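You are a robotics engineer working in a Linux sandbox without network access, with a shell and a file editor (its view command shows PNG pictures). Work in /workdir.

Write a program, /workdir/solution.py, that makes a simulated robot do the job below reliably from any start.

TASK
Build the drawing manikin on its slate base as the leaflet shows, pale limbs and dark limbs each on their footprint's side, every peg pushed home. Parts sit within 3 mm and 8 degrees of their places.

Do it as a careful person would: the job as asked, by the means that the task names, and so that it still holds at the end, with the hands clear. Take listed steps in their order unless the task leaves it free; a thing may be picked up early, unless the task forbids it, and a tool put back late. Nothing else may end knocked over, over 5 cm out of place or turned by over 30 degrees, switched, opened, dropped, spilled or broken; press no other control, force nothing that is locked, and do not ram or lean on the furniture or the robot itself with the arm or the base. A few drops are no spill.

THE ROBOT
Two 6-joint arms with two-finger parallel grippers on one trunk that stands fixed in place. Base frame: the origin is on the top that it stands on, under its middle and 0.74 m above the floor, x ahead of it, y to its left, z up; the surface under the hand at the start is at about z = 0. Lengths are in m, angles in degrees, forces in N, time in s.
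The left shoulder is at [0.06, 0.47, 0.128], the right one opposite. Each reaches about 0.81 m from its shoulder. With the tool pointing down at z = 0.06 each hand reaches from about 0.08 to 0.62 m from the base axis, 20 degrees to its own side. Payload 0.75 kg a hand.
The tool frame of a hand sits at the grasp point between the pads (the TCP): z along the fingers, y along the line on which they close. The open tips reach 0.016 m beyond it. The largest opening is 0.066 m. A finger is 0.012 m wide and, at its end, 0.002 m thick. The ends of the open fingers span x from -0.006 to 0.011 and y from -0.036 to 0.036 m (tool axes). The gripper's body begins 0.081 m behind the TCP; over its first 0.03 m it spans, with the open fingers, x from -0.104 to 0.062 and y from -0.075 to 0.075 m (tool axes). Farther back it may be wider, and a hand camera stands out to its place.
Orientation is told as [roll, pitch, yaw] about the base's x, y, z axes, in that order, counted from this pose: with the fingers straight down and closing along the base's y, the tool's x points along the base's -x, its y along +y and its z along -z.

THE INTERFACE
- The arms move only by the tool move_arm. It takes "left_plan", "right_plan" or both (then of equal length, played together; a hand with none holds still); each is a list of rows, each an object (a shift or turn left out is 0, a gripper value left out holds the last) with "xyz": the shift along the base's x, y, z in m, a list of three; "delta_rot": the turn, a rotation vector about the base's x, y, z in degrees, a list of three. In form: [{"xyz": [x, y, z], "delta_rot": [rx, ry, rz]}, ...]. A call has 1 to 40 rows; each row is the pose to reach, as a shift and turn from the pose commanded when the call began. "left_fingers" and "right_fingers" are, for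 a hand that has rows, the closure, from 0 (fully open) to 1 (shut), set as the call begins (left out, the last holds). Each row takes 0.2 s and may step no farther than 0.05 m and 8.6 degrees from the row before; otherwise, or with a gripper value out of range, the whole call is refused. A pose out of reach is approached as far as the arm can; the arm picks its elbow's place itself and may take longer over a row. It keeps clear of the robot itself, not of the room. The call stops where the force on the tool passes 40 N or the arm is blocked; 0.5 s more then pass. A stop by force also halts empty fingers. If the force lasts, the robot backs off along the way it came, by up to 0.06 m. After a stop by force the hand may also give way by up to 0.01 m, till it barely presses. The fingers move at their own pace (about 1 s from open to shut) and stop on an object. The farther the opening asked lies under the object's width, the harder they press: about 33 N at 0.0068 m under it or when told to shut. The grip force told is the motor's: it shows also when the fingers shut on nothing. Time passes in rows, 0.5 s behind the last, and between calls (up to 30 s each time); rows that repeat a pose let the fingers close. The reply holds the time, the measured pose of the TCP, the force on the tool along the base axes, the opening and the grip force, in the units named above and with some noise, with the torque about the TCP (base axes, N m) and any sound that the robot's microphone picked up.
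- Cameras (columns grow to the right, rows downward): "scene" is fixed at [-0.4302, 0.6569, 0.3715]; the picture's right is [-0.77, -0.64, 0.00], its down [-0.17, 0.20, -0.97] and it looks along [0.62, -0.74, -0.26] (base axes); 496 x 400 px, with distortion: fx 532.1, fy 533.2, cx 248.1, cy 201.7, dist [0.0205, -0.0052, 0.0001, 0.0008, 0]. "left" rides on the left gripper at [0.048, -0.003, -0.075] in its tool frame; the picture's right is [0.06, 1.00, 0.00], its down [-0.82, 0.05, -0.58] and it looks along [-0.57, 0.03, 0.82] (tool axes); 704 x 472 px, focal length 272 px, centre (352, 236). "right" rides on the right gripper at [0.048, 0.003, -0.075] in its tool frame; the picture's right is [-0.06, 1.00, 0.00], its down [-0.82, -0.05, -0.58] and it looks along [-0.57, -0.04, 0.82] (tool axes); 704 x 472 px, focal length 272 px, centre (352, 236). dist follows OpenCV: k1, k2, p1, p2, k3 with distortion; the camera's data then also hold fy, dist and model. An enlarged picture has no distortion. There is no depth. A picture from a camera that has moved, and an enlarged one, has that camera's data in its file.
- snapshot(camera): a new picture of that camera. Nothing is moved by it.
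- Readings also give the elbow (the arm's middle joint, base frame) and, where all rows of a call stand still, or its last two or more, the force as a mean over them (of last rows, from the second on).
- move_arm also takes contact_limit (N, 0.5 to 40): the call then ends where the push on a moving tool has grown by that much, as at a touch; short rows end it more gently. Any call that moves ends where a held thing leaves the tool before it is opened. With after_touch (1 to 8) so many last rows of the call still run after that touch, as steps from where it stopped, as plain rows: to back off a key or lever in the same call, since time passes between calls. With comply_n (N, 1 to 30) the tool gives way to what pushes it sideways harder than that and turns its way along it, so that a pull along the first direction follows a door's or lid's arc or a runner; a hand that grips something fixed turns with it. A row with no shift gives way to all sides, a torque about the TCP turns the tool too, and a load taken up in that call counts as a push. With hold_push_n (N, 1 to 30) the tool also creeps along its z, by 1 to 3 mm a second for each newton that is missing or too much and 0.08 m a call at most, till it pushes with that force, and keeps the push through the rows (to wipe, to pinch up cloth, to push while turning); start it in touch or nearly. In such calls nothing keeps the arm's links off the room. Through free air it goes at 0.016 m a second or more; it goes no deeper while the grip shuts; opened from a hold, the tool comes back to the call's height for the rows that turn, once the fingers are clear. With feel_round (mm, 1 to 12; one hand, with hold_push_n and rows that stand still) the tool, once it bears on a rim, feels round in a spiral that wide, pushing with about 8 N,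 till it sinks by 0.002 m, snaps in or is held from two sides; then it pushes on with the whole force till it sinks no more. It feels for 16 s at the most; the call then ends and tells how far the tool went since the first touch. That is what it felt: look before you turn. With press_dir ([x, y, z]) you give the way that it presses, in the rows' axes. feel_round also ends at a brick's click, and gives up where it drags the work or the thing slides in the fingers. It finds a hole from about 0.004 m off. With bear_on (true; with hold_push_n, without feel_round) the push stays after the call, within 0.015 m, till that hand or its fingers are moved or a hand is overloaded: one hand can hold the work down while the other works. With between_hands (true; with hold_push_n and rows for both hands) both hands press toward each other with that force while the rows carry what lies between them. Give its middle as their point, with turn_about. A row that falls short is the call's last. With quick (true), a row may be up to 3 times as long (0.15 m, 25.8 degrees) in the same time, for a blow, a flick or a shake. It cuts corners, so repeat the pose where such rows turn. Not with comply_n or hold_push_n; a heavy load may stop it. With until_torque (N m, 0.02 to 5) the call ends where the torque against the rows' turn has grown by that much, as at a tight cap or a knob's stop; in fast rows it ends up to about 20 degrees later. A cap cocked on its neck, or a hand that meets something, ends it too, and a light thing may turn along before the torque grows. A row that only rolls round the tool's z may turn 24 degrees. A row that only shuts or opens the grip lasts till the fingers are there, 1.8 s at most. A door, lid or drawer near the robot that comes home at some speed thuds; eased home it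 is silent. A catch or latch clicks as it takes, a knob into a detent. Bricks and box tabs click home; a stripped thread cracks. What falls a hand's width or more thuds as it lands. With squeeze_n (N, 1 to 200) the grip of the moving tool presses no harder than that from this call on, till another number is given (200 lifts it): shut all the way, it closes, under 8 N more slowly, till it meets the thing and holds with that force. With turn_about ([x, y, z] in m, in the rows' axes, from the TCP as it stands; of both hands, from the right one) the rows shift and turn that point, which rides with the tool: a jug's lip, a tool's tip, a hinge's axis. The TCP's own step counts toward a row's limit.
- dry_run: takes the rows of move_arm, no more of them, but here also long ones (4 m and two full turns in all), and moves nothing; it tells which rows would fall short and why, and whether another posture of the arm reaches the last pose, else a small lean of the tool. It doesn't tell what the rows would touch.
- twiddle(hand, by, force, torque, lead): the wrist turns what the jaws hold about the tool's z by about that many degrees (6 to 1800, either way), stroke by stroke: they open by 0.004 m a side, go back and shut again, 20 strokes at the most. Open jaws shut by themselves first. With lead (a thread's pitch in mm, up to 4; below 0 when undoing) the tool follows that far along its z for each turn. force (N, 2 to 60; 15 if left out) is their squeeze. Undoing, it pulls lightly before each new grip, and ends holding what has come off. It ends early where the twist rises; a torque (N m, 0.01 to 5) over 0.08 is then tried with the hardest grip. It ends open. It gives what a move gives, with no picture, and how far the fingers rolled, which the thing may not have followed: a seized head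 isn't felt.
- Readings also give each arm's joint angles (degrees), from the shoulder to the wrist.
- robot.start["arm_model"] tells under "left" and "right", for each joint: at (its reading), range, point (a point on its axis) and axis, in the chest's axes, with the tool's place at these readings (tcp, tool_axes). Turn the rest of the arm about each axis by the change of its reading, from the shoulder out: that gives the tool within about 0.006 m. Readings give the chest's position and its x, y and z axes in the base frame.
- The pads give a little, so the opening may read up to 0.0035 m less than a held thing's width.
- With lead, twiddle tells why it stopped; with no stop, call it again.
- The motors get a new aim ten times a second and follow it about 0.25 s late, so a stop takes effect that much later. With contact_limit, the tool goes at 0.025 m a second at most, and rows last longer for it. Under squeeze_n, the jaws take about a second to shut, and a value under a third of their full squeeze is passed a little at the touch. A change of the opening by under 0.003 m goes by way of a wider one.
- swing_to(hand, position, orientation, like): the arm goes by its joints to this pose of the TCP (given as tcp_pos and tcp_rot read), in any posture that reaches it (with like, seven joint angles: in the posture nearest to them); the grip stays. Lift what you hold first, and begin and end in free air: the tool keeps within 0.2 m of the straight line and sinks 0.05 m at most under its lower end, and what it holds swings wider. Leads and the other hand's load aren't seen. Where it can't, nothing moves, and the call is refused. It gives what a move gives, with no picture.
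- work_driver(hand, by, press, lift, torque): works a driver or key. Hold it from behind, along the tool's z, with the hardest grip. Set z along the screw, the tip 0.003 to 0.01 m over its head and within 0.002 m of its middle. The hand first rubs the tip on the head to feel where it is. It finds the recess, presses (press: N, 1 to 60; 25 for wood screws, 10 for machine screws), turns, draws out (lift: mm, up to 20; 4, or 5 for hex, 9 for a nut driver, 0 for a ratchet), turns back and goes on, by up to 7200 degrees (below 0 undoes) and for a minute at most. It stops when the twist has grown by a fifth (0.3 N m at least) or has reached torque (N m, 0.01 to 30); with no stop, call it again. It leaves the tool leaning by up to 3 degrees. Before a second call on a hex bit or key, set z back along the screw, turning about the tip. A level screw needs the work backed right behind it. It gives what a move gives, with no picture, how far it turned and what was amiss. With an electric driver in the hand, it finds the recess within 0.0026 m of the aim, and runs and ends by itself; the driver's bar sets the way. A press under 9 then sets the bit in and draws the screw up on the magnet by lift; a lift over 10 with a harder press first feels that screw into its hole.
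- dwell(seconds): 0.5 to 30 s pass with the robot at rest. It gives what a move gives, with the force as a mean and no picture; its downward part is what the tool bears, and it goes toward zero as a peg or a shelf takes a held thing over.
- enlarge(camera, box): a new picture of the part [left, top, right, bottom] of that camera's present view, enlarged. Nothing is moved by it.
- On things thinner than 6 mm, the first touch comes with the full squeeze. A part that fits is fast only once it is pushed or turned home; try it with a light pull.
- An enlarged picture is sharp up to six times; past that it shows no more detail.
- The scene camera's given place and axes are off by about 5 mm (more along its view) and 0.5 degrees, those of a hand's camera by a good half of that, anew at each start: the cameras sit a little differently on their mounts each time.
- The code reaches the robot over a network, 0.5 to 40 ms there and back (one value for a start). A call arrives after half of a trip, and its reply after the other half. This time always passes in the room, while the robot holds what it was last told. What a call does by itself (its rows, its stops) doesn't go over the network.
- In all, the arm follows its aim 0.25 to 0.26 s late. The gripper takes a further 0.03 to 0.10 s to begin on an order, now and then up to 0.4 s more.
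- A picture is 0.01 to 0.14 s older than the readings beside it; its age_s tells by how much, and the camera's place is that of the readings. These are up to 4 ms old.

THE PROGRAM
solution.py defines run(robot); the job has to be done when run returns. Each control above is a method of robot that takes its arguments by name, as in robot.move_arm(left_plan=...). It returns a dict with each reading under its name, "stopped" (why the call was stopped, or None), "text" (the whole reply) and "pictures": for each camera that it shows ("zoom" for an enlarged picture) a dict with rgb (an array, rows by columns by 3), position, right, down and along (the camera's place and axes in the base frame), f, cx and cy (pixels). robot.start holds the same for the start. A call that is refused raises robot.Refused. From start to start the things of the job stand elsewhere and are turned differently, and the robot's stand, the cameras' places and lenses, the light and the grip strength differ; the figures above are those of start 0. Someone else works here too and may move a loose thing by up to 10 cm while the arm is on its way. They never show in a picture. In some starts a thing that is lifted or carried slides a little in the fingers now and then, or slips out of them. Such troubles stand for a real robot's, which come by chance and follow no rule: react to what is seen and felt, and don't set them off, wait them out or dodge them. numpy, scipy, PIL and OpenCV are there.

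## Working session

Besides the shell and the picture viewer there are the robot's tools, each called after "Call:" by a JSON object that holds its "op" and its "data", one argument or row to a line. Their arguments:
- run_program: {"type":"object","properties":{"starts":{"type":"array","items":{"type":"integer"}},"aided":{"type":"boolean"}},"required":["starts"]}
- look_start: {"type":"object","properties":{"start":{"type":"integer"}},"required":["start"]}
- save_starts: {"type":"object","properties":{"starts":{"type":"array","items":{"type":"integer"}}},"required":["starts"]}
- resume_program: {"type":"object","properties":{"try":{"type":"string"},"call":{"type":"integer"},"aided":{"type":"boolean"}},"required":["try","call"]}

Start 0 reads:
t: 0.0
left_tcp_pos: [0.3302, 0.1238, 0.2478]
left_tcp_rot: [0.7, 0.5, -0.2]
left_contact_force: [0.6, 0.4, -0.3]
left_wrist_torque: [0.03, -0.01, -0.04]
left_width: 0.0659
left_grip_force: 0.0
left_joint angles: [52.0, 17.4, 0.0, 62.7, 0.0, 100.7, 51.8]
left_elbow: [0.1499, 0.3539, 0.396]
right_tcp_pos: [0.3959, -0.4708, 0.2448]
right_tcp_rot: [0.1, 0.8, 0.0]
right_contact_force: [0.1, 0.6, 0.3]
right_wrist_torque: [0.0, 0.05, -0.01]
right_width: 0.0659
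right_grip_force: 0.1
right_joint angles: [-0.2, -3.9, 0.0, 91.3, 0.1, 93.4, -0.2]
right_elbow: [0.099, -0.4699, 0.431]
chest position: [0.0001, 0.0001, 0.1281]
chest axes: [[1.0, 0.0, 0.0], [0.0, 1.0, 0.0], [0.0, 0.0, 1.0]]
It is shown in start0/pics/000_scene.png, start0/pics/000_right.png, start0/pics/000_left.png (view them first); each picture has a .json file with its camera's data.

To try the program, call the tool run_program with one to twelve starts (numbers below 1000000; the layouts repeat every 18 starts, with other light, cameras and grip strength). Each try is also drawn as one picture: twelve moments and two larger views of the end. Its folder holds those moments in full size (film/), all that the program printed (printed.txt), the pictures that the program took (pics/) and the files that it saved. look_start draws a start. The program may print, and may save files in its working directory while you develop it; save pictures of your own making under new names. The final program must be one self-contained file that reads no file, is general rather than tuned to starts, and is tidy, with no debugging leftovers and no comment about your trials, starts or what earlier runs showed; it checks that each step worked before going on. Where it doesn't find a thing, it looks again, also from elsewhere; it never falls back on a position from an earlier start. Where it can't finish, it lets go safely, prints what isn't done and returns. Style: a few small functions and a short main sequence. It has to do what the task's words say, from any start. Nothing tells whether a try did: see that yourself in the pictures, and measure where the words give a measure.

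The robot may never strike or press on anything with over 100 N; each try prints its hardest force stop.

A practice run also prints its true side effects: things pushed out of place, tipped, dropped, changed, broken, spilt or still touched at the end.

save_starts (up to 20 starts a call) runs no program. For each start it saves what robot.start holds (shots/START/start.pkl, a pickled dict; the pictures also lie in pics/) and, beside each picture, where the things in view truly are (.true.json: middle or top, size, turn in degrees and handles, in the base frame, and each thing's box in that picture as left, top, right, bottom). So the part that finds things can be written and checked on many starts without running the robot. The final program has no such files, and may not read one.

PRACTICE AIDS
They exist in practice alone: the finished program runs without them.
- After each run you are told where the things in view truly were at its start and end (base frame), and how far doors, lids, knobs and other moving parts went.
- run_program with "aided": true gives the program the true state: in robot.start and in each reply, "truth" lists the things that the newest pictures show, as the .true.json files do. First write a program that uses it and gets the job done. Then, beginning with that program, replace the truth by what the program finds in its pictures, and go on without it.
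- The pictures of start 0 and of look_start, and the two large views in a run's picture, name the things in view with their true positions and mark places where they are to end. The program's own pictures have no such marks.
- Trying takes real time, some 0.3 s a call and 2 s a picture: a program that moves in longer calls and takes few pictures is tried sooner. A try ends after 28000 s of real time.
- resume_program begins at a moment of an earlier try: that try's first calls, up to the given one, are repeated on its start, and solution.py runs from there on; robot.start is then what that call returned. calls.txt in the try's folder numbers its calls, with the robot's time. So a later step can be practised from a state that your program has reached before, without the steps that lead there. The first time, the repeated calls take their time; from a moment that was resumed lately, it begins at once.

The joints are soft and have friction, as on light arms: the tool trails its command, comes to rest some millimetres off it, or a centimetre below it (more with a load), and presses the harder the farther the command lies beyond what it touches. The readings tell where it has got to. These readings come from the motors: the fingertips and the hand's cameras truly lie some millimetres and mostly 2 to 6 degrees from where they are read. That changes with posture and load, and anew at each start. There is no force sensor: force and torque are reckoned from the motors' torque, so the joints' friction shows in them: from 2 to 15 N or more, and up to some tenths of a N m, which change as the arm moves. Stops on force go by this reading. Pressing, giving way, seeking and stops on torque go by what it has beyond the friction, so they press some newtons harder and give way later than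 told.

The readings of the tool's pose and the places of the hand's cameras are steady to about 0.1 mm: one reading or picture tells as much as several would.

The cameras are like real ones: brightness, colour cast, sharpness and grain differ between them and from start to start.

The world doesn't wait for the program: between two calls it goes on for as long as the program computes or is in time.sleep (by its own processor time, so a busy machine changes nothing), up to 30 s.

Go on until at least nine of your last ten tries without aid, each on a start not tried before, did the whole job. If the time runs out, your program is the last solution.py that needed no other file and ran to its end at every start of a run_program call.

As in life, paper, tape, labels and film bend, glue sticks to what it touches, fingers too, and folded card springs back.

```bash
cd /workdir; ls -laR . | head -50; cat start0/pics/*.json; nproc; free -g; python3 -V
```

```text
.:
total 16
drwxr-xr-x  4 agent agent 4096 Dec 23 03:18 .
drwxr-xr-x 22 root  root  4096 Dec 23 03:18 ..
drwxr-xr-x  2 agent agent 4096 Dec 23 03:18 pics
drwxr-xr-x  3 agent agent 4096 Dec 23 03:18 start0

./pics:
total 8
drwxr-xr-x 2 agent agent 4096 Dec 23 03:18 .
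drwxr-xr-x 4 agent agent 4096 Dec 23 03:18 ..

./start0:
total 12
drwxr-xr-x 3 agent agent 4096 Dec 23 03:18 .
drwxr-xr-x 4 agent agent 4096 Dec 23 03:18 ..
drwxr-xr-x 2 agent agent 4096 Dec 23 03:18 pics

./start0/pics:
total 1080
drwxr-xr-x 2 agent agent   4096 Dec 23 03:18 .
drwxr-xr-x 3 agent agent   4096 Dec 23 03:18 ..
-rw-r--r-- 1 agent agent    198 Jan  1  1970 000_left.json
-rw-r--r-- 1 agent agent 363755 Jan  1  1970 000_left.png
-rw-r--r-- 1 agent agent    198 Jan  1  1970 000_right.json
-rw-r--r-- 1 agent agent 383089 Jan  1  1970 000_right.png
-rw-r--r-- 1 agent agent    278 Jan  1  1970 000_scene.json
-rw-r--r-- 1 agent agent 333722 Jan  1  1970 000_scene.png
{"position": [0.2831, 0.1202, 0.3221], "right": [-0.0551, 0.9984, 0.0132], "down": [0.8209, 0.0378, 0.5697], "along": [0.5683, 0.0423, -0.8218], "f": 271.6, "cx": 352.0, "cy": 236.0, "age_s": 0.043}{"position": [0.3491, -0.4673, 0.3207], "right": [0.0619, 0.9981, 0.001], "down": [0.8239, -0.0517, 0.5643], "along": [0.5633, -0.034, -0.8255], "f": 271.6, "cx": 352.0, "cy": 236.0, "age_s": 0.035}{"position": [-0.4302, 0.6569, 0.3715], "right": [-0.7651, -0.6439, 0.0], "down": [-0.1676, 0.1991, -0.9655], "along": [0.6217, -0.7387, -0.2603], "f": 532.1, "cx": 248.1, "cy": 201.7, "fy": 533.2, "dist": [0.0205, -0.0052, 0.0001, 0.0008, 0], "model": "radial", "age_s": 0.078}2
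               total        used        free      shared  buff/cache   available
Mem:               3           0           3           0           0           3
Swap:              0           0           0
Python 3.13.15
```

View /workdir/start0/pics/000_scene.png

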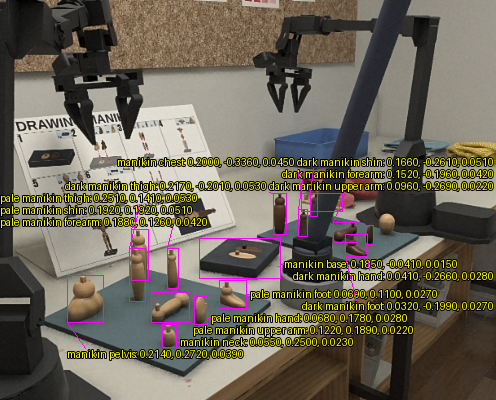

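View /workdir/start0/pics/000_left.png

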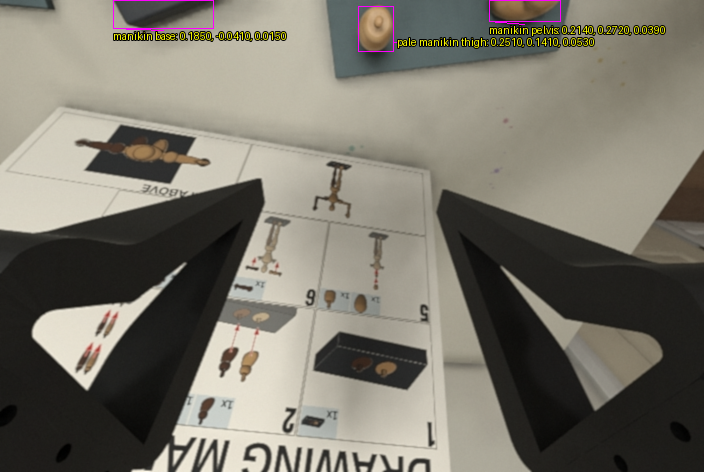

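View /workdir/start0/pics/000_right.png

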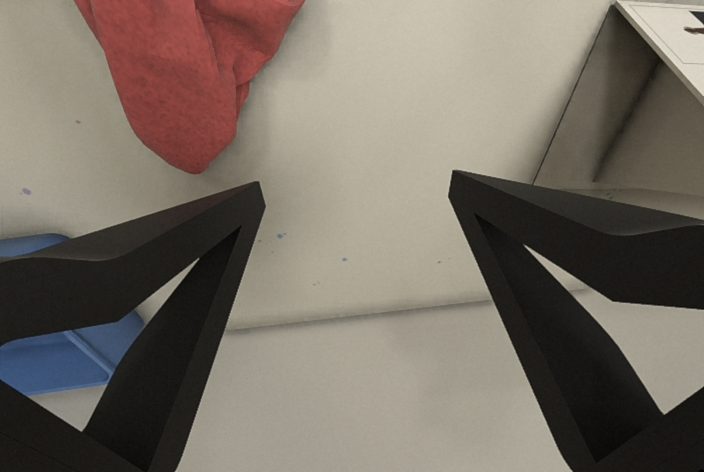

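Call:
{"op": "save_starts", "data": {
  "starts": [0,1,2,3,4,5,6,7,8,9,10,11,12,13,14,15,16,17]
}}

```text
shots/0: start.pkl, pics/000_scene.true.json, pics/000_right.true.json, pics/000_left.true.json
shots/1: start.pkl, pics/000_scene.true.json, pics/000_right.true.json, pics/000_left.true.json
shots/2: start.pkl, pics/000_scene.true.json, pics/000_right.true.json, pics/000_left.true.json
shots/3: start.pkl, pics/000_scene.true.json, pics/000_right.true.json, pics/000_left.true.json
shots/4: start.pkl, pics/000_scene.true.json, pics/000_right.true.json, pics/000_left.true.json
shots/5: start.pkl, pics/000_scene.true.json, pics/000_right.true.json, pics/000_left.true.json
shots/6: start.pkl, pics/000_scene.true.json, pics/000_right.true.json, pics/000_left.true.json
shots/7: start.pkl, pics/000_scene.true.json, pics/000_right.true.json, pics/000_left.true.json
shots/8: start.pkl, pics/000_scene.true.json, pics/000_right.true.json, pics/000_left.true.json
shots/9: start.pkl, pics/000_scene.true.json, pics/000_right.true.json, pics/000_left.true.json
shots/10: start.pkl, pics/000_scene.true.json, pics/000_right.true.json, pics/000_left.true.json
shots/11: start.pkl, pics/000_scene.true.json, pics/000_right.true.json, pics/000_left.true.json
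shots/12: start.pkl, pics/000_scene.true.json, pics/000_right.true.json, pics/000_left.true.json
shots/13: start.pkl, pics/000_scene.true.json, pics/000_right.true.json, pics/000_left.true.json
shots/14: start.pkl, pics/000_scene.true.json, pics/000_right.true.json, pics/000_left.true.json
shots/15: start.pkl, pics/000_scene.true.json, pics/000_right.true.json, pics/000_left.true.json
shots/16: start.pkl, pics/000_scene.true.json, pics/000_right.true.json, pics/000_left.true.json
shots/17: start.pkl, pics/000_scene.true.json, pics/000_right.true.json, pics/000_left.true.json
```

```bash
cd /workdir; ls shots/0 shots/0/pics; cat shots/0/pics/000_scene.true.json; echo; python3 -c "
import pickle
d=pickle.load(open('shots/0/start.pkl','rb'))
for k,v in d.items():
    if k!='pictures': print(k,v)
for k,v in d['pictures'].items(): print(k,{a:b for a,b in v.items() if a!='rgb'})
"; pip list 2>/dev/null; which gcc g++ cc
```

```text
shots/0:
pics
start.pkl

shots/0/pics:
000_left.json
000_left.png
000_left.true.json
000_right.json
000_right.png
000_right.true.json
000_scene.json
000_scene.png
000_scene.true.json
{"time_s": 0.0, "things": [{"name": "manikin base", "centre": [0.185, -0.041, 0.015], "size": [0.13, 0.11, 0.03], "yaw": -71.0, "tilt": 0, "foot_top_z": [0.0, 0.03], "box": [199, 238, 280, 278]}, {"name": "pale manikin upper arm", "centre": [0.122, 0.189, 0.022], "size": [0.075, 0.024, 0.026], "yaw": 100.0, "tilt": 0, "foot_top_z": [0.009, 0.035], "box": [151, 292, 189, 322]}, {"name": "pale manikin forearm", "centre": [0.188, 0.126, 0.042], "size": [0.018, 0.018, 0.066], "yaw": -80.0, "tilt": 0, "foot_top_z": [0.009, 0.076], "box": [167, 248, 178, 288]}, {"name": "pale manikin hand", "centre": [0.068, 0.178, 0.028], "size": [0.028, 0.013, 0.038], "yaw": -80.0, "tilt":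 0, "foot_top_z": [0.009, 0.047], "box": [194, 296, 207, 324]}, {"name": "dark manikin upper arm", "centre": [0.096, -0.269, 0.022], "size": [0.075, 0.024, 0.026], "yaw": -91.0, "tilt": 0, "foot_top_z": [0.009, 0.035], "box": [333, 222, 357, 242]}, {"name": "dark manikin forearm", "centre": [0.152, -0.196, 0.042], "size": [0.018, 0.018, 0.066], "yaw": -91.0, "tilt": 0, "foot_top_z": [0.009, 0.076], "box": [298, 209, 307, 236]}, {"name": "dark manikin hand", "centre": [0.041, -0.266, 0.028], "size": [0.028, 0.013, 0.038], "yaw": 89.0, "tilt": 0, "foot_top_z": [0.009, 0.047], "box": [365, 225, 373, 244]}, {"name": "manikin pelvis", "centre": [0.214, 0.272, 0.039], "size": [0.059, 0.036, 0.061], "yaw": -80.0, "tilt": 0, "foot_top_z": [0.009, 0.07], "box": [67, 275, 103, 322]}, {"name": "pale manikin foot", "centre": [0.069, 0.11, 0.027], "size": [0.02, 0.047, 0.036], "yaw": -80.0, "tilt": 0, "foot_top_z": [0.009, 0.046], "box": [219, 280, 246, 308]}, {"name": "pale manikin shin", "centre": [0.192, 0.192, 0.051], "size": [0.022, 0.022, 0.084], "yaw": -80.0, "tilt": 0, "foot_top_z": [0.009, 0.094], "box": [129, 248, 145, 301]}, {"name": "pale manikin thigh", "centre": [0.251, 0.141, 0.053], "size": [0.028, 0.028, 0.088], "yaw": -80.0, "tilt": 0, "foot_top_z": [0.009, 0.098], "box": [131, 229, 148, 280]}, {"name": "dark manikin foot", "centre": [0.032, -0.199, 0.027], "size": [0.02, 0.047, 0.036], "yaw": -91.0, "tilt": 0, "foot_top_z": [0.009, 0.046], "box": [345, 234, 367, 256]}, {"name": "dark manikin shin", "centre": [0.166, -0.261, 0.051], "size": [0.022, 0.022, 0.084], "yaw": -91.0, "tilt": 0, "foot_top_z": [0.009, 0.094], "box": [310, 193, 317, 216]}, {"name": "dark manikin thigh", "centre": [0.217, -0.201, 0.053], "size": [0.028, 0.028, 0.088], "yaw": -91.0, "tilt": 0,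 "foot_top_z": [0.009, 0.098], "box": [273, 193, 286, 234]}, {"name": "manikin chest", "centre": [0.2, -0.336, 0.045], "size": [0.106, 0.038, 0.072], "yaw": -1.0, "tilt": 0, "foot_top_z": [0.009, 0.082], "box": [301, 193, 342, 211]}, {"name": "manikin neck", "centre": [0.055, 0.25, 0.023], "size": [0.018, 0.018, 0.028], "yaw": -80.0, "tilt": 0, "foot_top_z": [0.009, 0.038], "box": [162, 324, 176, 347]}]}
stopped None
text t: 0.0
left_tcp_pos: [0.3302, 0.1238, 0.2478]
left_tcp_rot: [0.7, 0.5, -0.2]
left_contact_force: [0.6, 0.4, -0.3]
left_wrist_torque: [0.03, -0.01, -0.04]
left_width: 0.0659
left_grip_force: 0.0
left_joint angles: [52.0, 17.4, 0.0, 62.7, 0.0, 100.7, 51.8]
left_elbow: [0.1499, 0.3539, 0.396]
right_tcp_pos: [0.3959, -0.4708, 0.2448]
right_tcp_rot: [0.1, 0.8, 0.0]
right_contact_force: [0.1, 0.6, 0.3]
right_wrist_torque: [0.0, 0.05, -0.01]
right_width: 0.0659
right_grip_force: 0.1
right_joint angles: [-0.2, -3.9, 0.0, 91.3, 0.1, 93.4, -0.2]
right_elbow: [0.099, -0.4699, 0.431]
chest position: [0.0001, 0.0001, 0.1281]
chest axes: [[1.0, 0.0, 0.0], [0.0, 1.0, 0.0], [0.0, 0.0, 1.0]]
t 0.0
left_tcp_pos [0.3302, 0.1238, 0.2478]
left_tcp_rot [0.7, 0.5, -0.2]
left_contact_force [0.6, 0.4, -0.3]
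left_wrist_torque [0.03, -0.01, -0.04]
left_width 0.0659
left_grip_force 0.0
left_joint angles [52.0, 17.4, 0.0, 62.7, 0.0, 100.7, 51.8]
left_elbow [0.1499, 0.3539, 0.396]
right_tcp_pos [0.3959, -0.4708, 0.2448]
right_tcp_rot [0.1, 0.8, 0.0]
right_contact_force [0.1, 0.6, 0.3]
right_wrist_torque [0.0, 0.05, -0.01]
right_width 0.0659
right_grip_force 0.1
right_joint angles [-0.2, -3.9, 0.0, 91.3, 0.1, 93.4, -0.2]
right_elbow [0.099, -0.4699, 0.431]
chest position [0.0001, 0.0001, 0.1281]
chest axes [[1.0, 0.0, 0.0], [0.0, 1.0, 0.0], [0.0, 0.0, 1.0]]
arm_model {'left': {'at': [52.04, 17.43, 0.0, 62.74, -0.02, 100.69, 51.82], 'range': [[-175.0, 175.0], [-104.0, 70.0], [0.0, 0.0], [2.0, 178.0], [-175.0, 175.0], [-105.0, 126.0], [-175.0, 175.0]], 'point': [[0.06, 0.47, -0.048], [0.06, 0.47, 0.0], [0.06, 0.47, 0.0], [0.1502, 0.3543, 0.2684], [0.2714, 0.199, 0.3026], [0.332, 0.1213, 0.3197], [0.3311, 0.1225, 0.2149]], 'axis': [[0.0, 0.0, -1.0], [0.7885, 0.6151, 0.0], [0.0, 0.0, 0.0], [0.7885, 0.6151, 0.0], [-0.606, 0.7769, -0.1708], [0.7884, 0.6151, 0.0003], [0.009, -0.012, 0.9999]], 'slides': [False, False, False, False, False, False, False], 'tcp': [0.3303, 0.1237, 0.1199], 'tool_axes': [[-1.0, 0.0031, 0.0082], [0.0032, 0.9999, 0.012], [-0.0082, 0.012, -0.9999]]}, 'right': {'at': [-0.17, -3.86, 0.0, 91.34, 0.06, 93.36, -0.18], 'range': [[-175.0, 175.0], [-104.0, 70.0], [0.0, 0.0], [2.0, 178.0], [-175.0, 175.0], [-105.0, 126.0], [-175.0, 175.0]], 'point': [[0.06, -0.47, -0.048], [0.06, -0.47, 0.0], [0.06, -0.47, 0.0], [0.0992, -0.4701, 0.3034], [0.299, -0.4707, 0.3121], [0.3989, -0.471, 0.3165], [0.3974, -0.4709, 0.2118]], 'axis': [[0.0, 0.0, 1.0], [0.0029, 1.0, 0.0], [0.0, 0.0, 0.0], [0.0029, 1.0, 0.0], [0.999, -0.0029, 0.0439], [0.0029, 1.0, 0.001], [-0.0148, 0.0011, -0.9999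]], 'slides': [False, False, False, False, False, False, False], 'tcp': [0.3961, -0.4708, 0.1168], 'tool_axes': [[-0.9999, 0.0006, 0.014], [0.0006, 1.0, 0.0011], [-0.014, 0.0011, -0.9999]]}}
scene {'position': array([-0.4302,  0.6569,  0.3715]), 'right': array([-0.7651, -0.6439,  0.    ]), 'down': array([-0.1676,  0.1991, -0.9655]), 'along': array([ 0.6217, -0.7387, -0.2603]), 'f': 532.1, 'cx': 248.1, 'cy': 201.7, 'fy': 533.2, 'dist': array([ 0.0205, -0.0052,  0.0001,  0.0008,  0.    ]), 'model': 'radial', 'age_s': 0.078}
right {'position': array([ 0.3491, -0.4673,  0.3207]), 'right': array([0.0619, 0.9981, 0.001 ]), 'down': array([ 0.8239, -0.0517,  0.5643]), 'along': array([ 0.5633, -0.034 , -0.8255]), 'f': 271.6, 'cx': 352.0, 'cy': 236.0, 'age_s': 0.035}
left {'position': array([0.2831, 0.1202, 0.3221]), 'right': array([-0.0551,  0.9984,  0.0132]), 'down': array([0.8209, 0.0378, 0.5697]), 'along': array([ 0.5683,  0.0423, -0.8218]), 'f': 271.6, 'cx': 352.0, 'cy': 236.0, 'age_s': 0.043}which: no gcc in (/usr/local/sbin:/usr/local/bin:/usr/sbin:/usr/bin:/sbin:/bin)
which: no g++ in (/usr/local/sbin:/usr/local/bin:/usr/sbin:/usr/bin:/sbin:/bin)
which: no cc in (/usr/local/sbin:/usr/local/bin:/usr/sbin:/usr/bin:/sbin:/bin)
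```

```bash
cd /workdir; python3 -c "
import json,numpy,scipy,cv2,PIL
print(numpy.__version__,scipy.__version__,cv2.__version__,PIL.__version__)
for s in range(18):
    th={}
    for c in ['scene','left','right']:
        for t in json.load(open(f'shots/{s}/pics/000_{c}.true.json'))['things']: th[t['name']]=t
    print('start',s, json.load(open(f'shots/{s}/pics/000_scene.json'))['position'])
    for n in sorted(th):
        t=th[n]; print('   %-24s'%n,t['centre'],t['size'],t['yaw'],t['tilt'],t['foot_top_z'])
" | head -150; python3 -c "
import pkgutil; print([m.name for m in pkgutil.iter_modules() if 'site-packages' in str(m.module_finder)])"
python3 -c "
from PIL import Image
W,H=496,400
for k in range(2):
    im=Image.new('RGB',(W*3,H*3))
    for i in range(9):
        im.paste(Image.open(f'shots/{k*9+i}/pics/000_scene.png'),((i%3)*W,(i//3)*H))
    im.save(f'/tmp/scenes{k}.png')
"
```

```text
2.3.5 1.16.1 4.12.0 12.3.0
start 0 [-0.4302, 0.6569, 0.3715]
   dark manikin foot        [0.032, -0.199, 0.027] [0.02, 0.047, 0.036] -91.0 0 [0.009, 0.046]
   dark manikin forearm     [0.152, -0.196, 0.042] [0.018, 0.018, 0.066] -91.0 0 [0.009, 0.076]
   dark manikin hand        [0.041, -0.266, 0.028] [0.028, 0.013, 0.038] 89.0 0 [0.009, 0.047]
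   dark manikin shin        [0.166, -0.261, 0.051] [0.022, 0.022, 0.084] -91.0 0 [0.009, 0.094]
   dark manikin thigh       [0.217, -0.201, 0.053] [0.028, 0.028, 0.088] -91.0 0 [0.009, 0.098]
   dark manikin upper arm   [0.096, -0.269, 0.022] [0.075, 0.024, 0.026] -91.0 0 [0.009, 0.035]
   manikin base             [0.185, -0.041, 0.015] [0.13, 0.11, 0.03] -71.0 0 [0.0, 0.03]
   manikin chest            [0.2, -0.336, 0.045] [0.106, 0.038, 0.072] -1.0 0 [0.009, 0.082]
   manikin neck             [0.055, 0.25, 0.023] [0.018, 0.018, 0.028] -80.0 0 [0.009, 0.038]
   manikin pelvis           [0.214, 0.272, 0.039] [0.059, 0.036, 0.061] -80.0 0 [0.009, 0.07]
   pale manikin foot        [0.069, 0.11, 0.027] [0.02, 0.047, 0.036] -80.0 0 [0.009, 0.046]
   pale manikin forearm     [0.188, 0.126, 0.042] [0.018, 0.018, 0.066] -80.0 0 [0.009, 0.076]
   pale manikin hand        [0.068, 0.178, 0.028] [0.028, 0.013, 0.038] -80.0 0 [0.009, 0.047]
   pale manikin shin        [0.192, 0.192, 0.051] [0.022, 0.022, 0.084] -80.0 0 [0.009, 0.094]
   pale manikin thigh       [0.251, 0.141, 0.053] [0.028, 0.028, 0.088] -80.0 0 [0.009, 0.098]
   pale manikin upper arm   [0.122, 0.189, 0.022] [0.075, 0.024, 0.026] 100.0 0 [0.009, 0.035]
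start 1 [-0.4205, 0.6007, 0.4393]
   dark manikin foot        [0.06, -0.192, 0.027] [0.02, 0.047, 0.036] -94.0 0 [0.009, 0.046]
   dark manikin forearm     [0.18, -0.196, 0.042] [0.018, 0.018, 0.066] -94.0 0 [0.009, 0.076]
   dark manikin hand        [0.065, -0.259, 0.028] [0.028, 0.013, 0.038] 86.0 0 [0.009, 0.047]
   dark manikin shin        [0.19, -0.262, 0.051] [0.022, 0.022, 0.084] -94.0 0 [0.009, 0.094]
   dark manikin thigh       [0.244, -0.205, 0.053] [0.028, 0.028, 0.088] -94.0 0 [0.009, 0.098]
   dark manikin upper arm   [0.12, -0.265, 0.022] [0.075, 0.024, 0.026] -94.0 0 [0.009, 0.035]
   manikin base             [0.157, -0.002, 0.015] [0.13, 0.11, 0.03] -104.0 0 [0.0, 0.03]
   manikin chest            [0.219, -0.339, 0.045] [0.106, 0.038, 0.072] -4.0 0 [0.009, 0.082]
   manikin neck             [0.068, 0.278, 0.023] [0.018, 0.018, 0.028] -85.0 0 [0.009, 0.038]
   manikin pelvis           [0.228, 0.286, 0.039] [0.059, 0.036, 0.061] -85.0 0 [0.009, 0.07]
   pale manikin foot        [0.07, 0.138, 0.027] [0.02, 0.047, 0.036] -85.0 0 [0.009, 0.046]
   pale manikin forearm     [0.19, 0.142, 0.042] [0.018, 0.018, 0.066] -85.0 0 [0.009, 0.076]
   pale manikin hand        [0.074, 0.205, 0.028] [0.028, 0.013, 0.038] -85.0 0 [0.009, 0.047]
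   pale manikin shin        [0.199, 0.208, 0.051] [0.022, 0.022, 0.084] -85.0 0 [0.009, 0.094]
   pale manikin thigh       [0.254, 0.152, 0.053] [0.028, 0.028, 0.088] -85.0 0 [0.009, 0.098]
   pale manikin upper arm   [0.129, 0.211, 0.022] [0.075, 0.024, 0.026] 95.0 0 [0.009, 0.035]
start 2 [-0.3798, 0.6558, 0.3159]
   dark manikin foot        [0.059, -0.199, 0.027] [0.02, 0.047, 0.036] -94.0 0 [0.009, 0.046]
   dark manikin forearm     [0.179, -0.204, 0.042] [0.018, 0.018, 0.066] -94.0 0 [0.009, 0.076]
   dark manikin hand        [0.064, -0.267, 0.028] [0.028, 0.013, 0.038] 86.0 0 [0.009, 0.047]
   dark manikin shin        [0.189, -0.27, 0.051] [0.022, 0.022, 0.084] -94.0 0 [0.009, 0.094]
   dark manikin thigh       [0.244, -0.214, 0.053] [0.028, 0.028, 0.088] -94.0 0 [0.009, 0.098]
   dark manikin upper arm   [0.119, -0.273, 0.022] [0.075, 0.024, 0.026] -94.0 0 [0.009, 0.035]
   manikin base             [0.158, -0.058, 0.015] [0.13, 0.11, 0.03] -89.0 0 [0.0, 0.03]
   manikin chest            [0.218, -0.347, 0.045] [0.106, 0.038, 0.072] -4.0 0 [0.009, 0.082]
   manikin neck             [0.062, 0.249, 0.023] [0.018, 0.018, 0.028] -81.0 0 [0.009, 0.038]
   manikin pelvis           [0.22, 0.268, 0.039] [0.059, 0.036, 0.061] -81.0 0 [0.009, 0.07]
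   pale manikin foot        [0.073, 0.109, 0.027] [0.02, 0.047, 0.036] -81.0 0 [0.009, 0.046]
   pale manikin forearm     [0.192, 0.122, 0.042] [0.018, 0.018, 0.066] -81.0 0 [0.009, 0.076]
   pale manikin hand        [0.073, 0.176, 0.028] [0.028, 0.013, 0.038] -81.0 0 [0.009, 0.047]
   pale manikin shin        [0.197, 0.189, 0.051] [0.022, 0.022, 0.084] -81.0 0 [0.009, 0.094]
   pale manikin thigh       [0.256, 0.137, 0.053] [0.028, 0.028, 0.088] -81.0 0 [0.009, 0.098]
   pale manikin upper arm   [0.127, 0.187, 0.022] [0.075, 0.024, 0.026] 99.0 0 [0.009, 0.035]
start 3 [-0.9022, 0.6226, 0.4634]
   dark manikin foot        [0.051, -0.194, 0.027] [0.02, 0.047, 0.036] -91.0 0 [0.009, 0.046]
   dark manikin forearm     [0.171, -0.19, 0.042] [0.018, 0.018, 0.066] -91.0 0 [0.009, 0.076]
   dark manikin hand        [0.06, -0.261, 0.028] [0.028, 0.013, 0.038] 89.0 0 [0.009, 0.047]
   dark manikin shin        [0.185, -0.256, 0.051] [0.022, 0.022, 0.084] -91.0 0 [0.009, 0.094]
   dark manikin thigh       [0.236, -0.196, 0.053] [0.028, 0.028, 0.088] -91.0 0 [0.009, 0.098]
   dark manikin upper arm   [0.115, -0.263, 0.022] [0.075, 0.024, 0.026] -91.0 0 [0.009, 0.035]
   manikin base             [0.173, 0.023, 0.015] [0.13, 0.11, 0.03] -101.0 0 [0.0, 0.03]
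   manikin chest            [0.219, -0.331, 0.045] [0.106, 0.038, 0.072] -1.0 0 [0.009, 0.082]
   manikin neck             [0.04, 0.299, 0.023] [0.018, 0.018, 0.028] -83.0 0 [0.009, 0.038]
   manikin pelvis           [0.199, 0.313, 0.039] [0.059, 0.036, 0.061] -83.0 0 [0.009, 0.07]
   pale manikin foot        [0.046, 0.159, 0.027] [0.02, 0.047, 0.036] -83.0 0 [0.009, 0.046]
   pale manikin forearm     [0.166, 0.168, 0.042] [0.018, 0.018, 0.066] -83.0 0 [0.009, 0.076]
   pale manikin hand        [0.048, 0.226, 0.028] [0.028, 0.013, 0.038] -83.0 0 [0.009, 0.047]
   pale manikin shin        [0.173, 0.234, 0.051] [0.022, 0.022, 0.084] -83.0 0 [0.009, 0.094]
   pale manikin thigh       [0.23, 0.181, 0.053] [0.028, 0.028, 0.088] -83.0 0 [0.009, 0.098]
   pale manikin upper arm   [0.103, 0.235, 0.022] [0.075, 0.024, 0.026] 97.0 0 [0.009, 0.035]
start 4 [0.1385, -0.9762, 0.4256]
   dark manikin foot        [0.075, -0.147, 0.027] [0.02, 0.047, 0.036] -83.0 0 [0.009, 0.046]
   dark manikin forearm     [0.193, -0.127, 0.042] [0.018, 0.018, 0.066] -83.0 0 [0.009, 0.076]
   dark manikin hand        [0.093, -0.213, 0.028] [0.028, 0.013, 0.038] 97.0 0 [0.009, 0.047]
   dark manikin shin        [0.216, -0.19, 0.051] [0.022, 0.022, 0.084] -83.0 0 [0.009, 0.094]
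   dark manikin thigh       [0.258, -0.124, 0.053] [0.028, 0.028, 0.088] -83.0 0 [0.009, 0.098]
   dark manikin upper arm   [0.148, -0.207, 0.022] [0.075, 0.024, 0.026] -83.0 0 [0.009, 0.035]
   manikin base             [0.17, 0.041, 0.015] [0.13, 0.11, 0.03] -73.0 0 [0.0, 0.03]
   manikin chest            [0.26, -0.26, 0.045] [0.106, 0.038, 0.072] 7.0 0 [0.009, 0.082]
   manikin neck             [0.047, 0.33, 0.023] [0.018, 0.018, 0.028] -91.0 0 [0.009, 0.038]
   manikin pelvis           [0.207, 0.321, 0.039] [0.059, 0.036, 0.061] -91.0 0 [0.009, 0.07]
   pale manikin foot        [0.033, 0.19, 0.027] [0.02, 0.047, 0.036] -91.0 0 [0.009, 0.046]
   pale manikin forearm     [0.153, 0.182, 0.042] [0.018, 0.018, 0.066] -91.0 0 [0.009, 0.076]
   pale manikin hand        [0.045, 0.257, 0.028] [0.028, 0.013, 0.038] -91.0 0 [0.009, 0.047]
   pale manikin shin        [0.17, 0.246, 0.051] [0.022, 0.022, 0.084] -91.0 0 [0.009, 0.094]
   pale manikin thigh       [0.218, 0.185, 0.053] [0.028, 0.028, 0.088] -91.0 0 [0.009, 0.098]
   pale manikin upper arm   [0.1, 0.257, 0.022] [0.075, 0.024, 0.026] 89.0 0 [0.009, 0.035]
start 5 [-0.4907, -0.7644, 0.4788]
   dark manikin foot        [0.077, -0.132, 0.027] [0.02, 0.047, 0.036] -83.0 0 [0.009, 0.046]
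   dark manikin forearm     [0.196, -0.112, 0.042] [0.018, 0.018, 0.066] -83.0 0 [0.009, 0.076]
   dark manikin hand        [0.095, -0.197, 0.028] [0.028, 0.013, 0.038] 97.0 0 [0.009, 0.047]
   dark manikin shin        [0.218, -0.175, 0.051] [0.022, 0.022, 0.084] -83.0 0 [0.009, 0.094]
   dark manikin thigh       [0.261, -0.11, 0.053] [0.028, 0.028, 0.088] -83.0 0 [0.009, 0.098]
   dark manikin upper arm   [0.15, -0.192, 0.022] [0.075, 0.024, 0.026] -83.0 0 [0.009, 0.035]
   manikin base             [0.18, 0.04, 0.015] [0.13, 0.11, 0.03] -102.0 0 [0.0, 0.03]
   manikin chest            [0.262, -0.246, 0.045] [0.106, 0.038, 0.072] 7.0 0 [0.009, 0.082]
   manikin neck             [0.029, 0.331, 0.023] [0.018, 0.018, 0.028] -85.0 0 [0.009, 0.038]
   manikin pelvis           [0.189, 0.339, 0.039] [0.059, 0.036, 0.061] -85.0 0 [0.009, 0.07]
   pale manikin foot        [0.031, 0.19, 0.027] [0.02, 0.047, 0.036] -85.0 0 [0.009, 0.046]
   pale manikin forearm     [0.151, 0.195, 0.042] [0.018, 0.018, 0.066] -85.0 0 [0.009, 0.076]
   pale manikin hand        [0.035, 0.258, 0.028] [0.028, 0.013, 0.038] -85.0 0 [0.009, 0.047]
   pale manikin shin        [0.16, 0.261, 0.051] [0.022, 0.022, 0.084] -85.0 0 [0.009, 0.094]
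   pale manikin thigh       [0.215, 0.205, 0.053] [0.028, 0.028, 0.088] -85.0 0 [0.009, 0.098]
   pale manikin upper arm   [0.09, 0.264, 0.022] [0.075, 0.024, 0.026] 95.0 0 [0.009, 0.035]
start 6 [-0.4112, 0.6876, 0.5696]
   dark manikin foot        [0.038, -0.147, 0.027] [0.02, 0.047, 0.036] -90.0 0 [0.009, 0.046]
   dark manikin forearm     [0.158, -0.142, 0.042] [0.018, 0.018, 0.066] -90.0 0 [0.009, 0.076]
   dark manikin hand        [0.048, -0.214, 0.028] [0.028, 0.013, 0.038] 90.0 0 [0.009, 0.047]
   dark manikin shin        [0.173, -0.207, 0.051] [0.022, 0.022, 0.084] -90.0 0 [0.009, 0.094]
   dark manikin thigh       [0.223, -0.146, 0.053] [0.028, 0.028, 0.088] -90.0 0 [0.009, 0.098]
   manikin base             [0.204, 0.044, 0.015] [0.13, 0.11, 0.03] -77.0 0 [0.0, 0.03]
   manikin chest            [0.208, -0.281, 0.045] [0.106, 0.038, 0.072] 0.0 0 [0.009, 0.082]
   manikin head             [0.048, -0.287, 0.031] [0.032, 0.032, 0.044] -90.0 0 [0.009, 0.053]
   manikin neck             [0.033, 0.324, 0.023] [0.018, 0.018, 0.028] -78.0 0 [0.009, 0.038]
   manikin pelvis           [0.19, 0.353, 0.039] [0.059, 0.036, 0.061] -78.0 0 [0.009, 0.07]
   pale manikin foot        [0.052, 0.185, 0.027] [0.02, 0.047, 0.036] -78.0 0 [0.009, 0.046]
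   pale manikin forearm     [0.171, 0.206, 0.042] [0.018, 0.018, 0.066] -78.0 0 [0.009, 0.076]
   pale manikin hand        [0.048, 0.253, 0.028] [0.028, 0.013, 0.038] -78.0 0 [0.009, 0.047]
   pale manikin shin        [0.172, 0.272, 0.051] [0.022, 0.022, 0.084] -78.0 0 [0.009, 0.094]
   pale manikin thigh       [0.233, 0.224, 0.053] [0.028, 0.028, 0.088] -78.0 0 [0.009, 0.098]
   pale manikin upper arm   [0.102, 0.266, 0.022] [0.075, 0.024, 0.026] 102.0 0 [0.009, 0.035]
start 7 [-0.4421, 0.5992, 0.5186]
   dark manikin foot        [0.054, -0.157, 0.027] [0.02, 0.047, 0.036] -87.0 0 [0.009, 0.046]
   dark manikin forearm     [0.173, -0.146, 0.042] [0.018, 0.018, 0.066] -87.0 0 [0.009, 0.076]
   dark manikin hand        [0.067, -0.224, 0.028] [0.028, 0.013, 0.038] 93.0 0 [0.009, 0.047]
   dark manikin shin        [0.192, -0.21, 0.051] [0.022, 0.022, 0.084] -87.0 0 [0.009, 0.094]
   dark manikin thigh       [0.238, -0.147, 0.053] [0.028, 0.028, 0.088] -87.0 0 [0.009, 0.098]
   dark manikin upper arm   [0.122, -0.222, 0.022] [0.075, 0.024, 0.026] -87.0 0 [0.009, 0.035]
   manikin base             [0.169, 0.004, 0.015] [0.13, 0.11, 0.03] -108.0 0 [0.0, 0.03]
   manikin chest            [0.231, -0.283, 0.045] [0.106, 0.038, 0.072] 3.0 0 [0.009, 0.082]
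   manikin neck             [0.055, 0.304, 0.023] [0.018, 0.018, 0.028] -78.0 0 [0.009, 0.038]
   manikin pelvis           [0.213, 0.331, 0.039] [0.059, 0.036, 0.061] -78.0 0 [0.009, 0.07]
   pale manikin foot        [0.073, 0.164, 0.027] [0.02, 0.047, 0.036] -78.0 0 [0.009, 0.046]
   pale manikin forearm     [0.191, 0.183, 0.042] [0.018, 0.018, 0.066] -78.0 0 [0.009, 0.076]
   pale manikin hand        [0.069, 0.232, 0.028] [0.028, 0.013, 0.038] -78.0 0 [0.009, 0.047]
   pale manikin shin        [0.193, 0.25, 0.051] [0.022, 0.022, 0.084] -78.0 0 [0.009, 0.094]
   pale manikin thigh       [0.254, 0.201, 0.053] [0.028, 0.028, 0.088] -78.0 0 [0.009, 0.098]
   pale manikin upper arm   [0.123, 0.245, 0.022] [0.075, 0.024, 0.026] 102.0 0 [0.009, 0.035]
start 8 [-0.4463, -0.5938, 0.4974]
   dark manikin foot        [0.072, -0.13, 0.027] [0.02, 0.047, 0.036] -95.0 0 [0.009, 0.046]
   dark manikin forearm     [0.192, -0.135, 0.042] [0.018, 0.018, 0.066] -95.0 0 [0.009, 0.076]
   dark manikin hand        [0.076, -0.198, 0.028] [0.028, 0.013, 0.038] 85.0 0 [0.009, 0.047]
   dark manikin shin        [0.201, -0.201, 0.051] [0.022, 0.022, 0.084] -95.0 0 [0.009, 0.094]
   dark manikin thigh       [0.256, -0.145, 0.053] [0.028, 0.028, 0.088] -95.0 0 [0.009, 0.098]
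   dark manikin upper arm   [0.131, -0.204, 0.022] [0.075, 0.024, 0.026] -95.0 0 [0.009, 0.035]
   manikin base             [0.176, 0.009, 0.015] [0.13, 0.11, 0.03] -107.0 0 [0.0, 0.03]
   manikin chest            [0.23, -0.279, 0.045] [0.106, 0.038, 0.072] -5.0 0 [0.009, 0.082]
   manikin neck             [0.048, 0.3, 0.023] [0.018, 0.018, 0.028] -84.0 0 [0.009, 0.038]
   manikin pelvis           [0.208, 0.311, 0.039] [0.059, 0.036, 0.061] -84.0 0 [0.009, 0.07]
   pale manikin foot        [0.053, 0.16, 0.027] [0.02, 0.047, 0.036] -84.0 0 [0.009, 0.046]
   pale manikin forearm     [0.172, 0.167, 0.042] [0.018, 0.018, 0.066] -84.0 0 [0.009, 0.076]
['OpenGL', 'PIL', 'absl', 'etils', 'fsspec', 'glfw', 'importlib_resources', 'mujoco', 'numpy', 'scipy', 'typing_extensions', 'zipp']Traceback (most recent call last):
  File "<string>", line 10, in <module>
    t=th[n]; print('   %-24s'%n,t['centre'],t['size'],t['yaw'],t['tilt'],t['foot_top_z'])
             ~~~~~^^^^^^^^^^^^^^^^^^^^^^^^^^^^^^^^^^^^^^^^^^^^^^^^^^^^^^^^^^^^^^^^^^^^^^^
BrokenPipeError: [Errno 32] Broken pipe
```

View /tmp/scenes0.png

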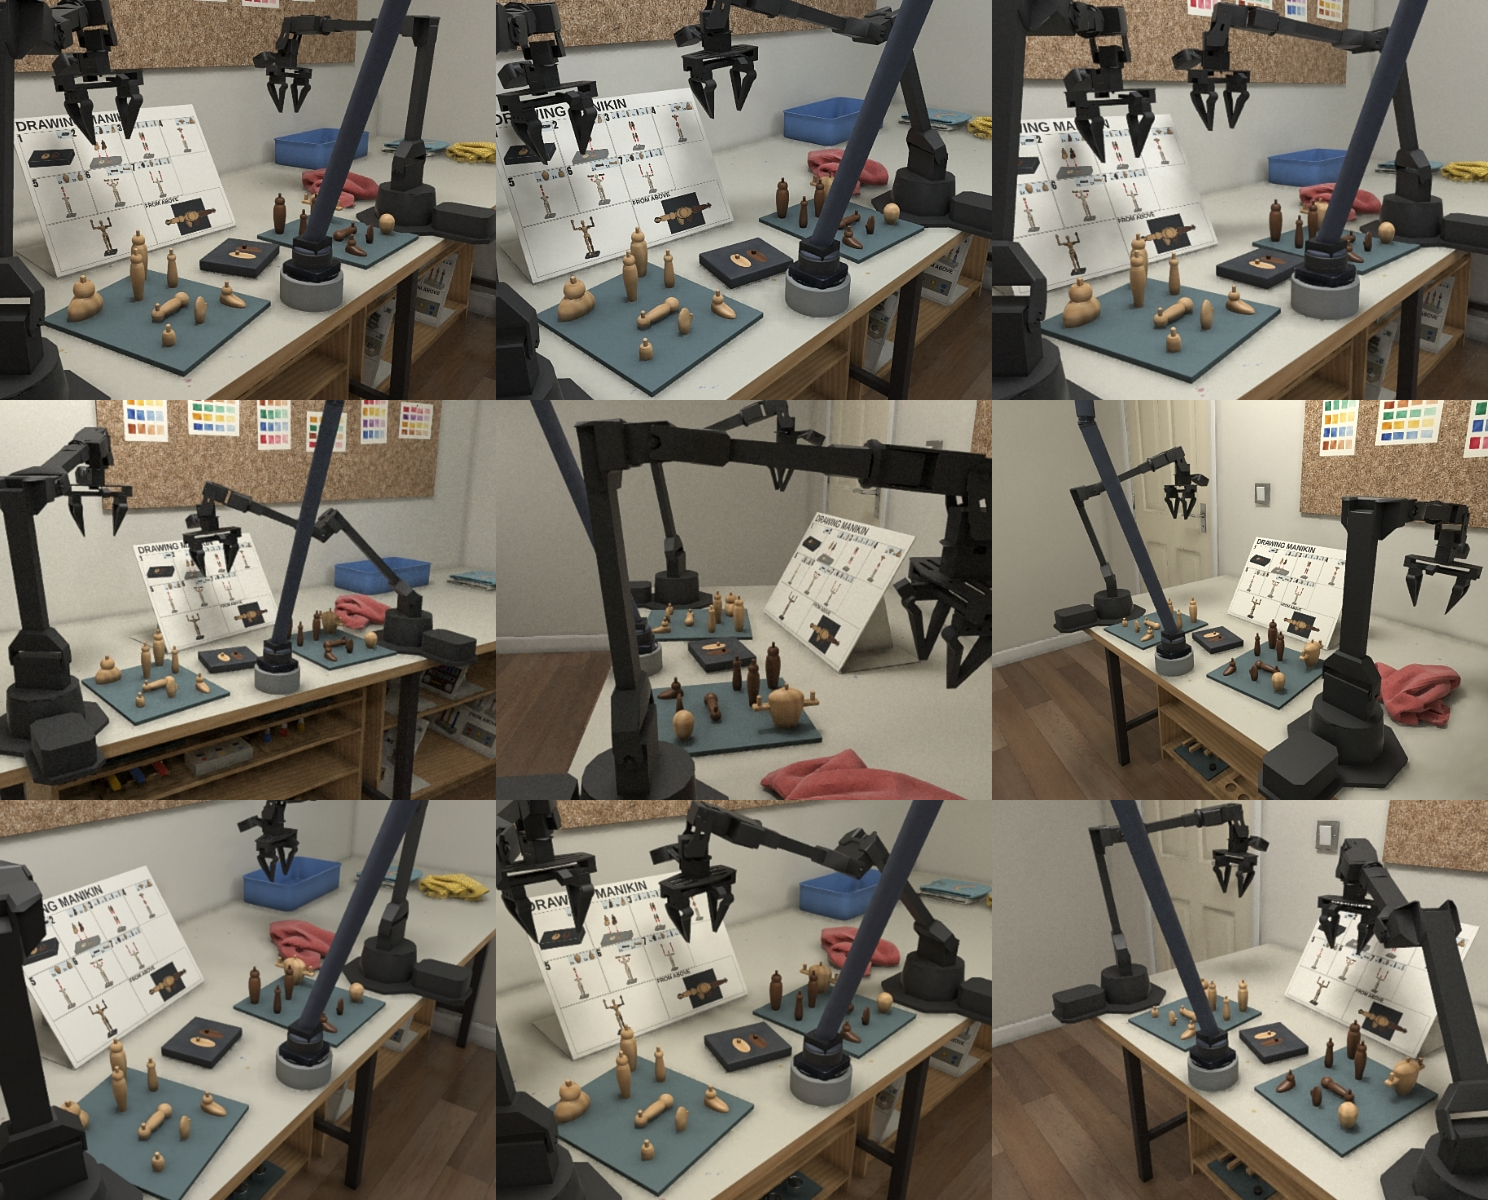

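View /tmp/scenes1.png

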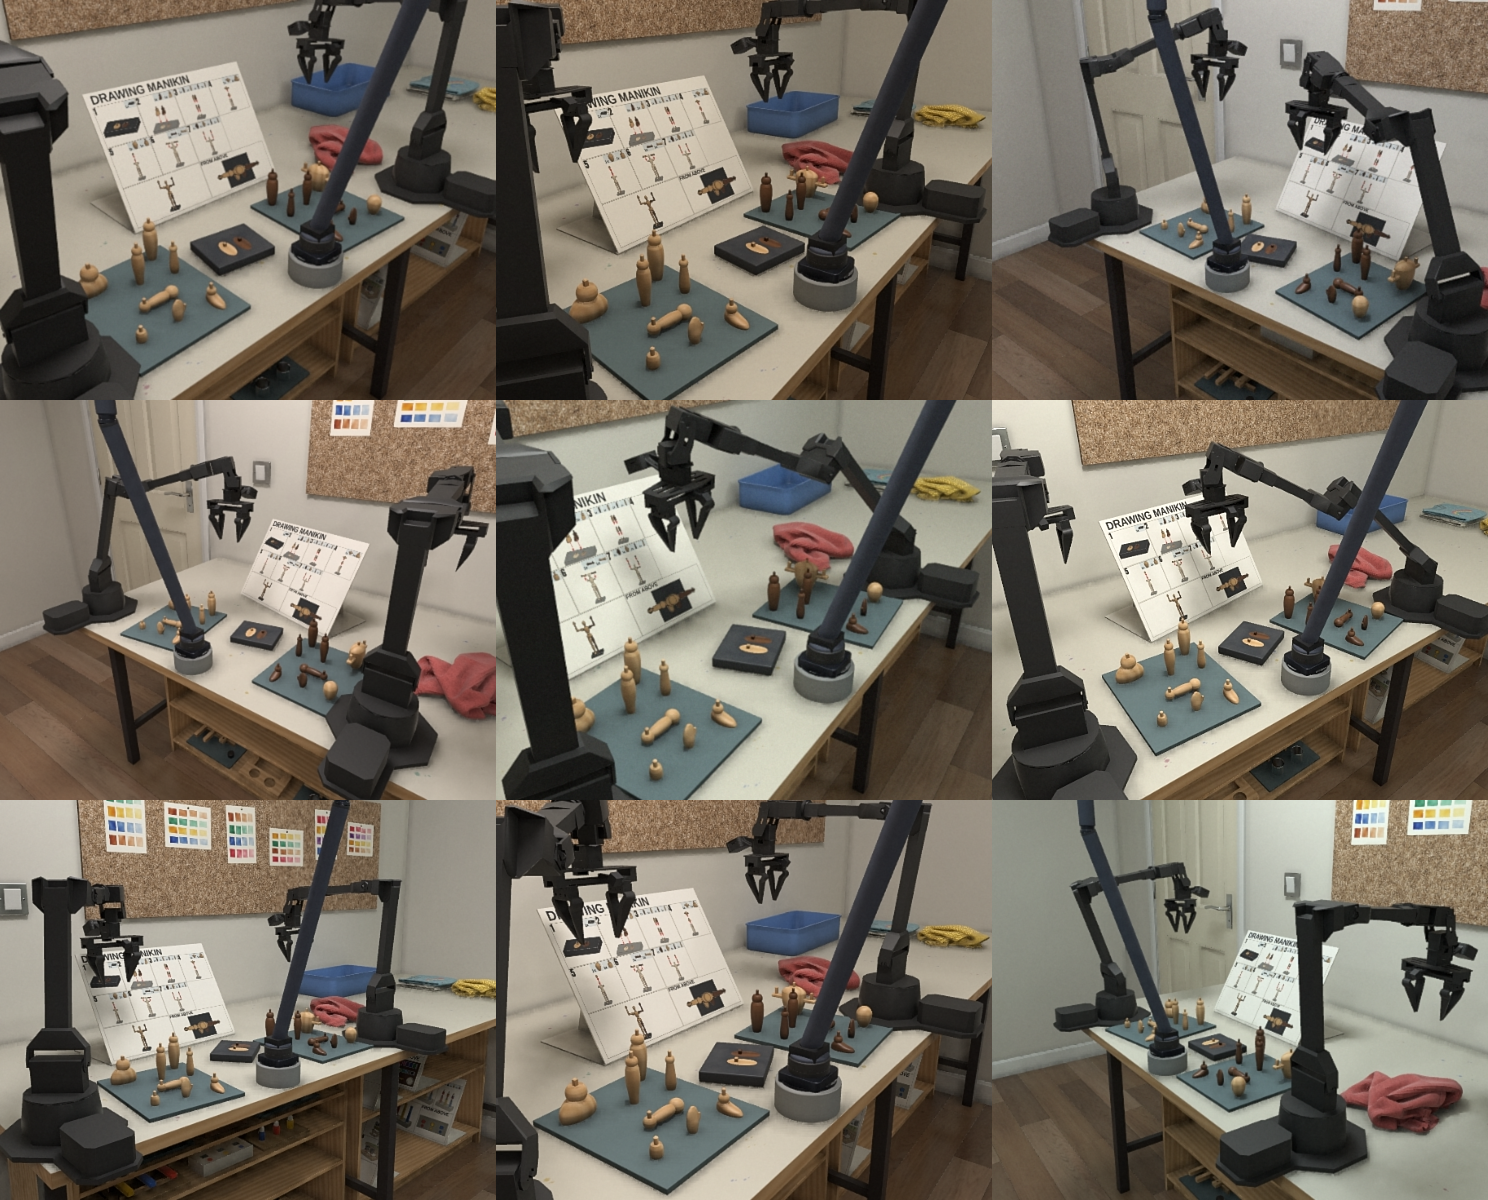

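```bash
cd /workdir; cat > solution.py <<'EOF'
def run(robot):
    for box in ([80,55,280,235],[90,85,170,150],[150,70,250,135],[100,130,190,195],[160,120,260,185],[130,165,210,230],[195,140,275,205],
                [70,210,190,310],[120,265,240,355],[185,215,280,280],[250,155,340,230],[310,170,400,250]):
        r=robot.enlarge(camera="scene",box=box)
        print(r["text"], {k:v for k,v in r["pictures"]["zoom"].items() if k!="rgb"}, r["pictures"]["zoom"]["rgb"].shape)
    print([a for a in dir(robot) if not a.startswith('_')])
EOF
```

```text
(no output)
```

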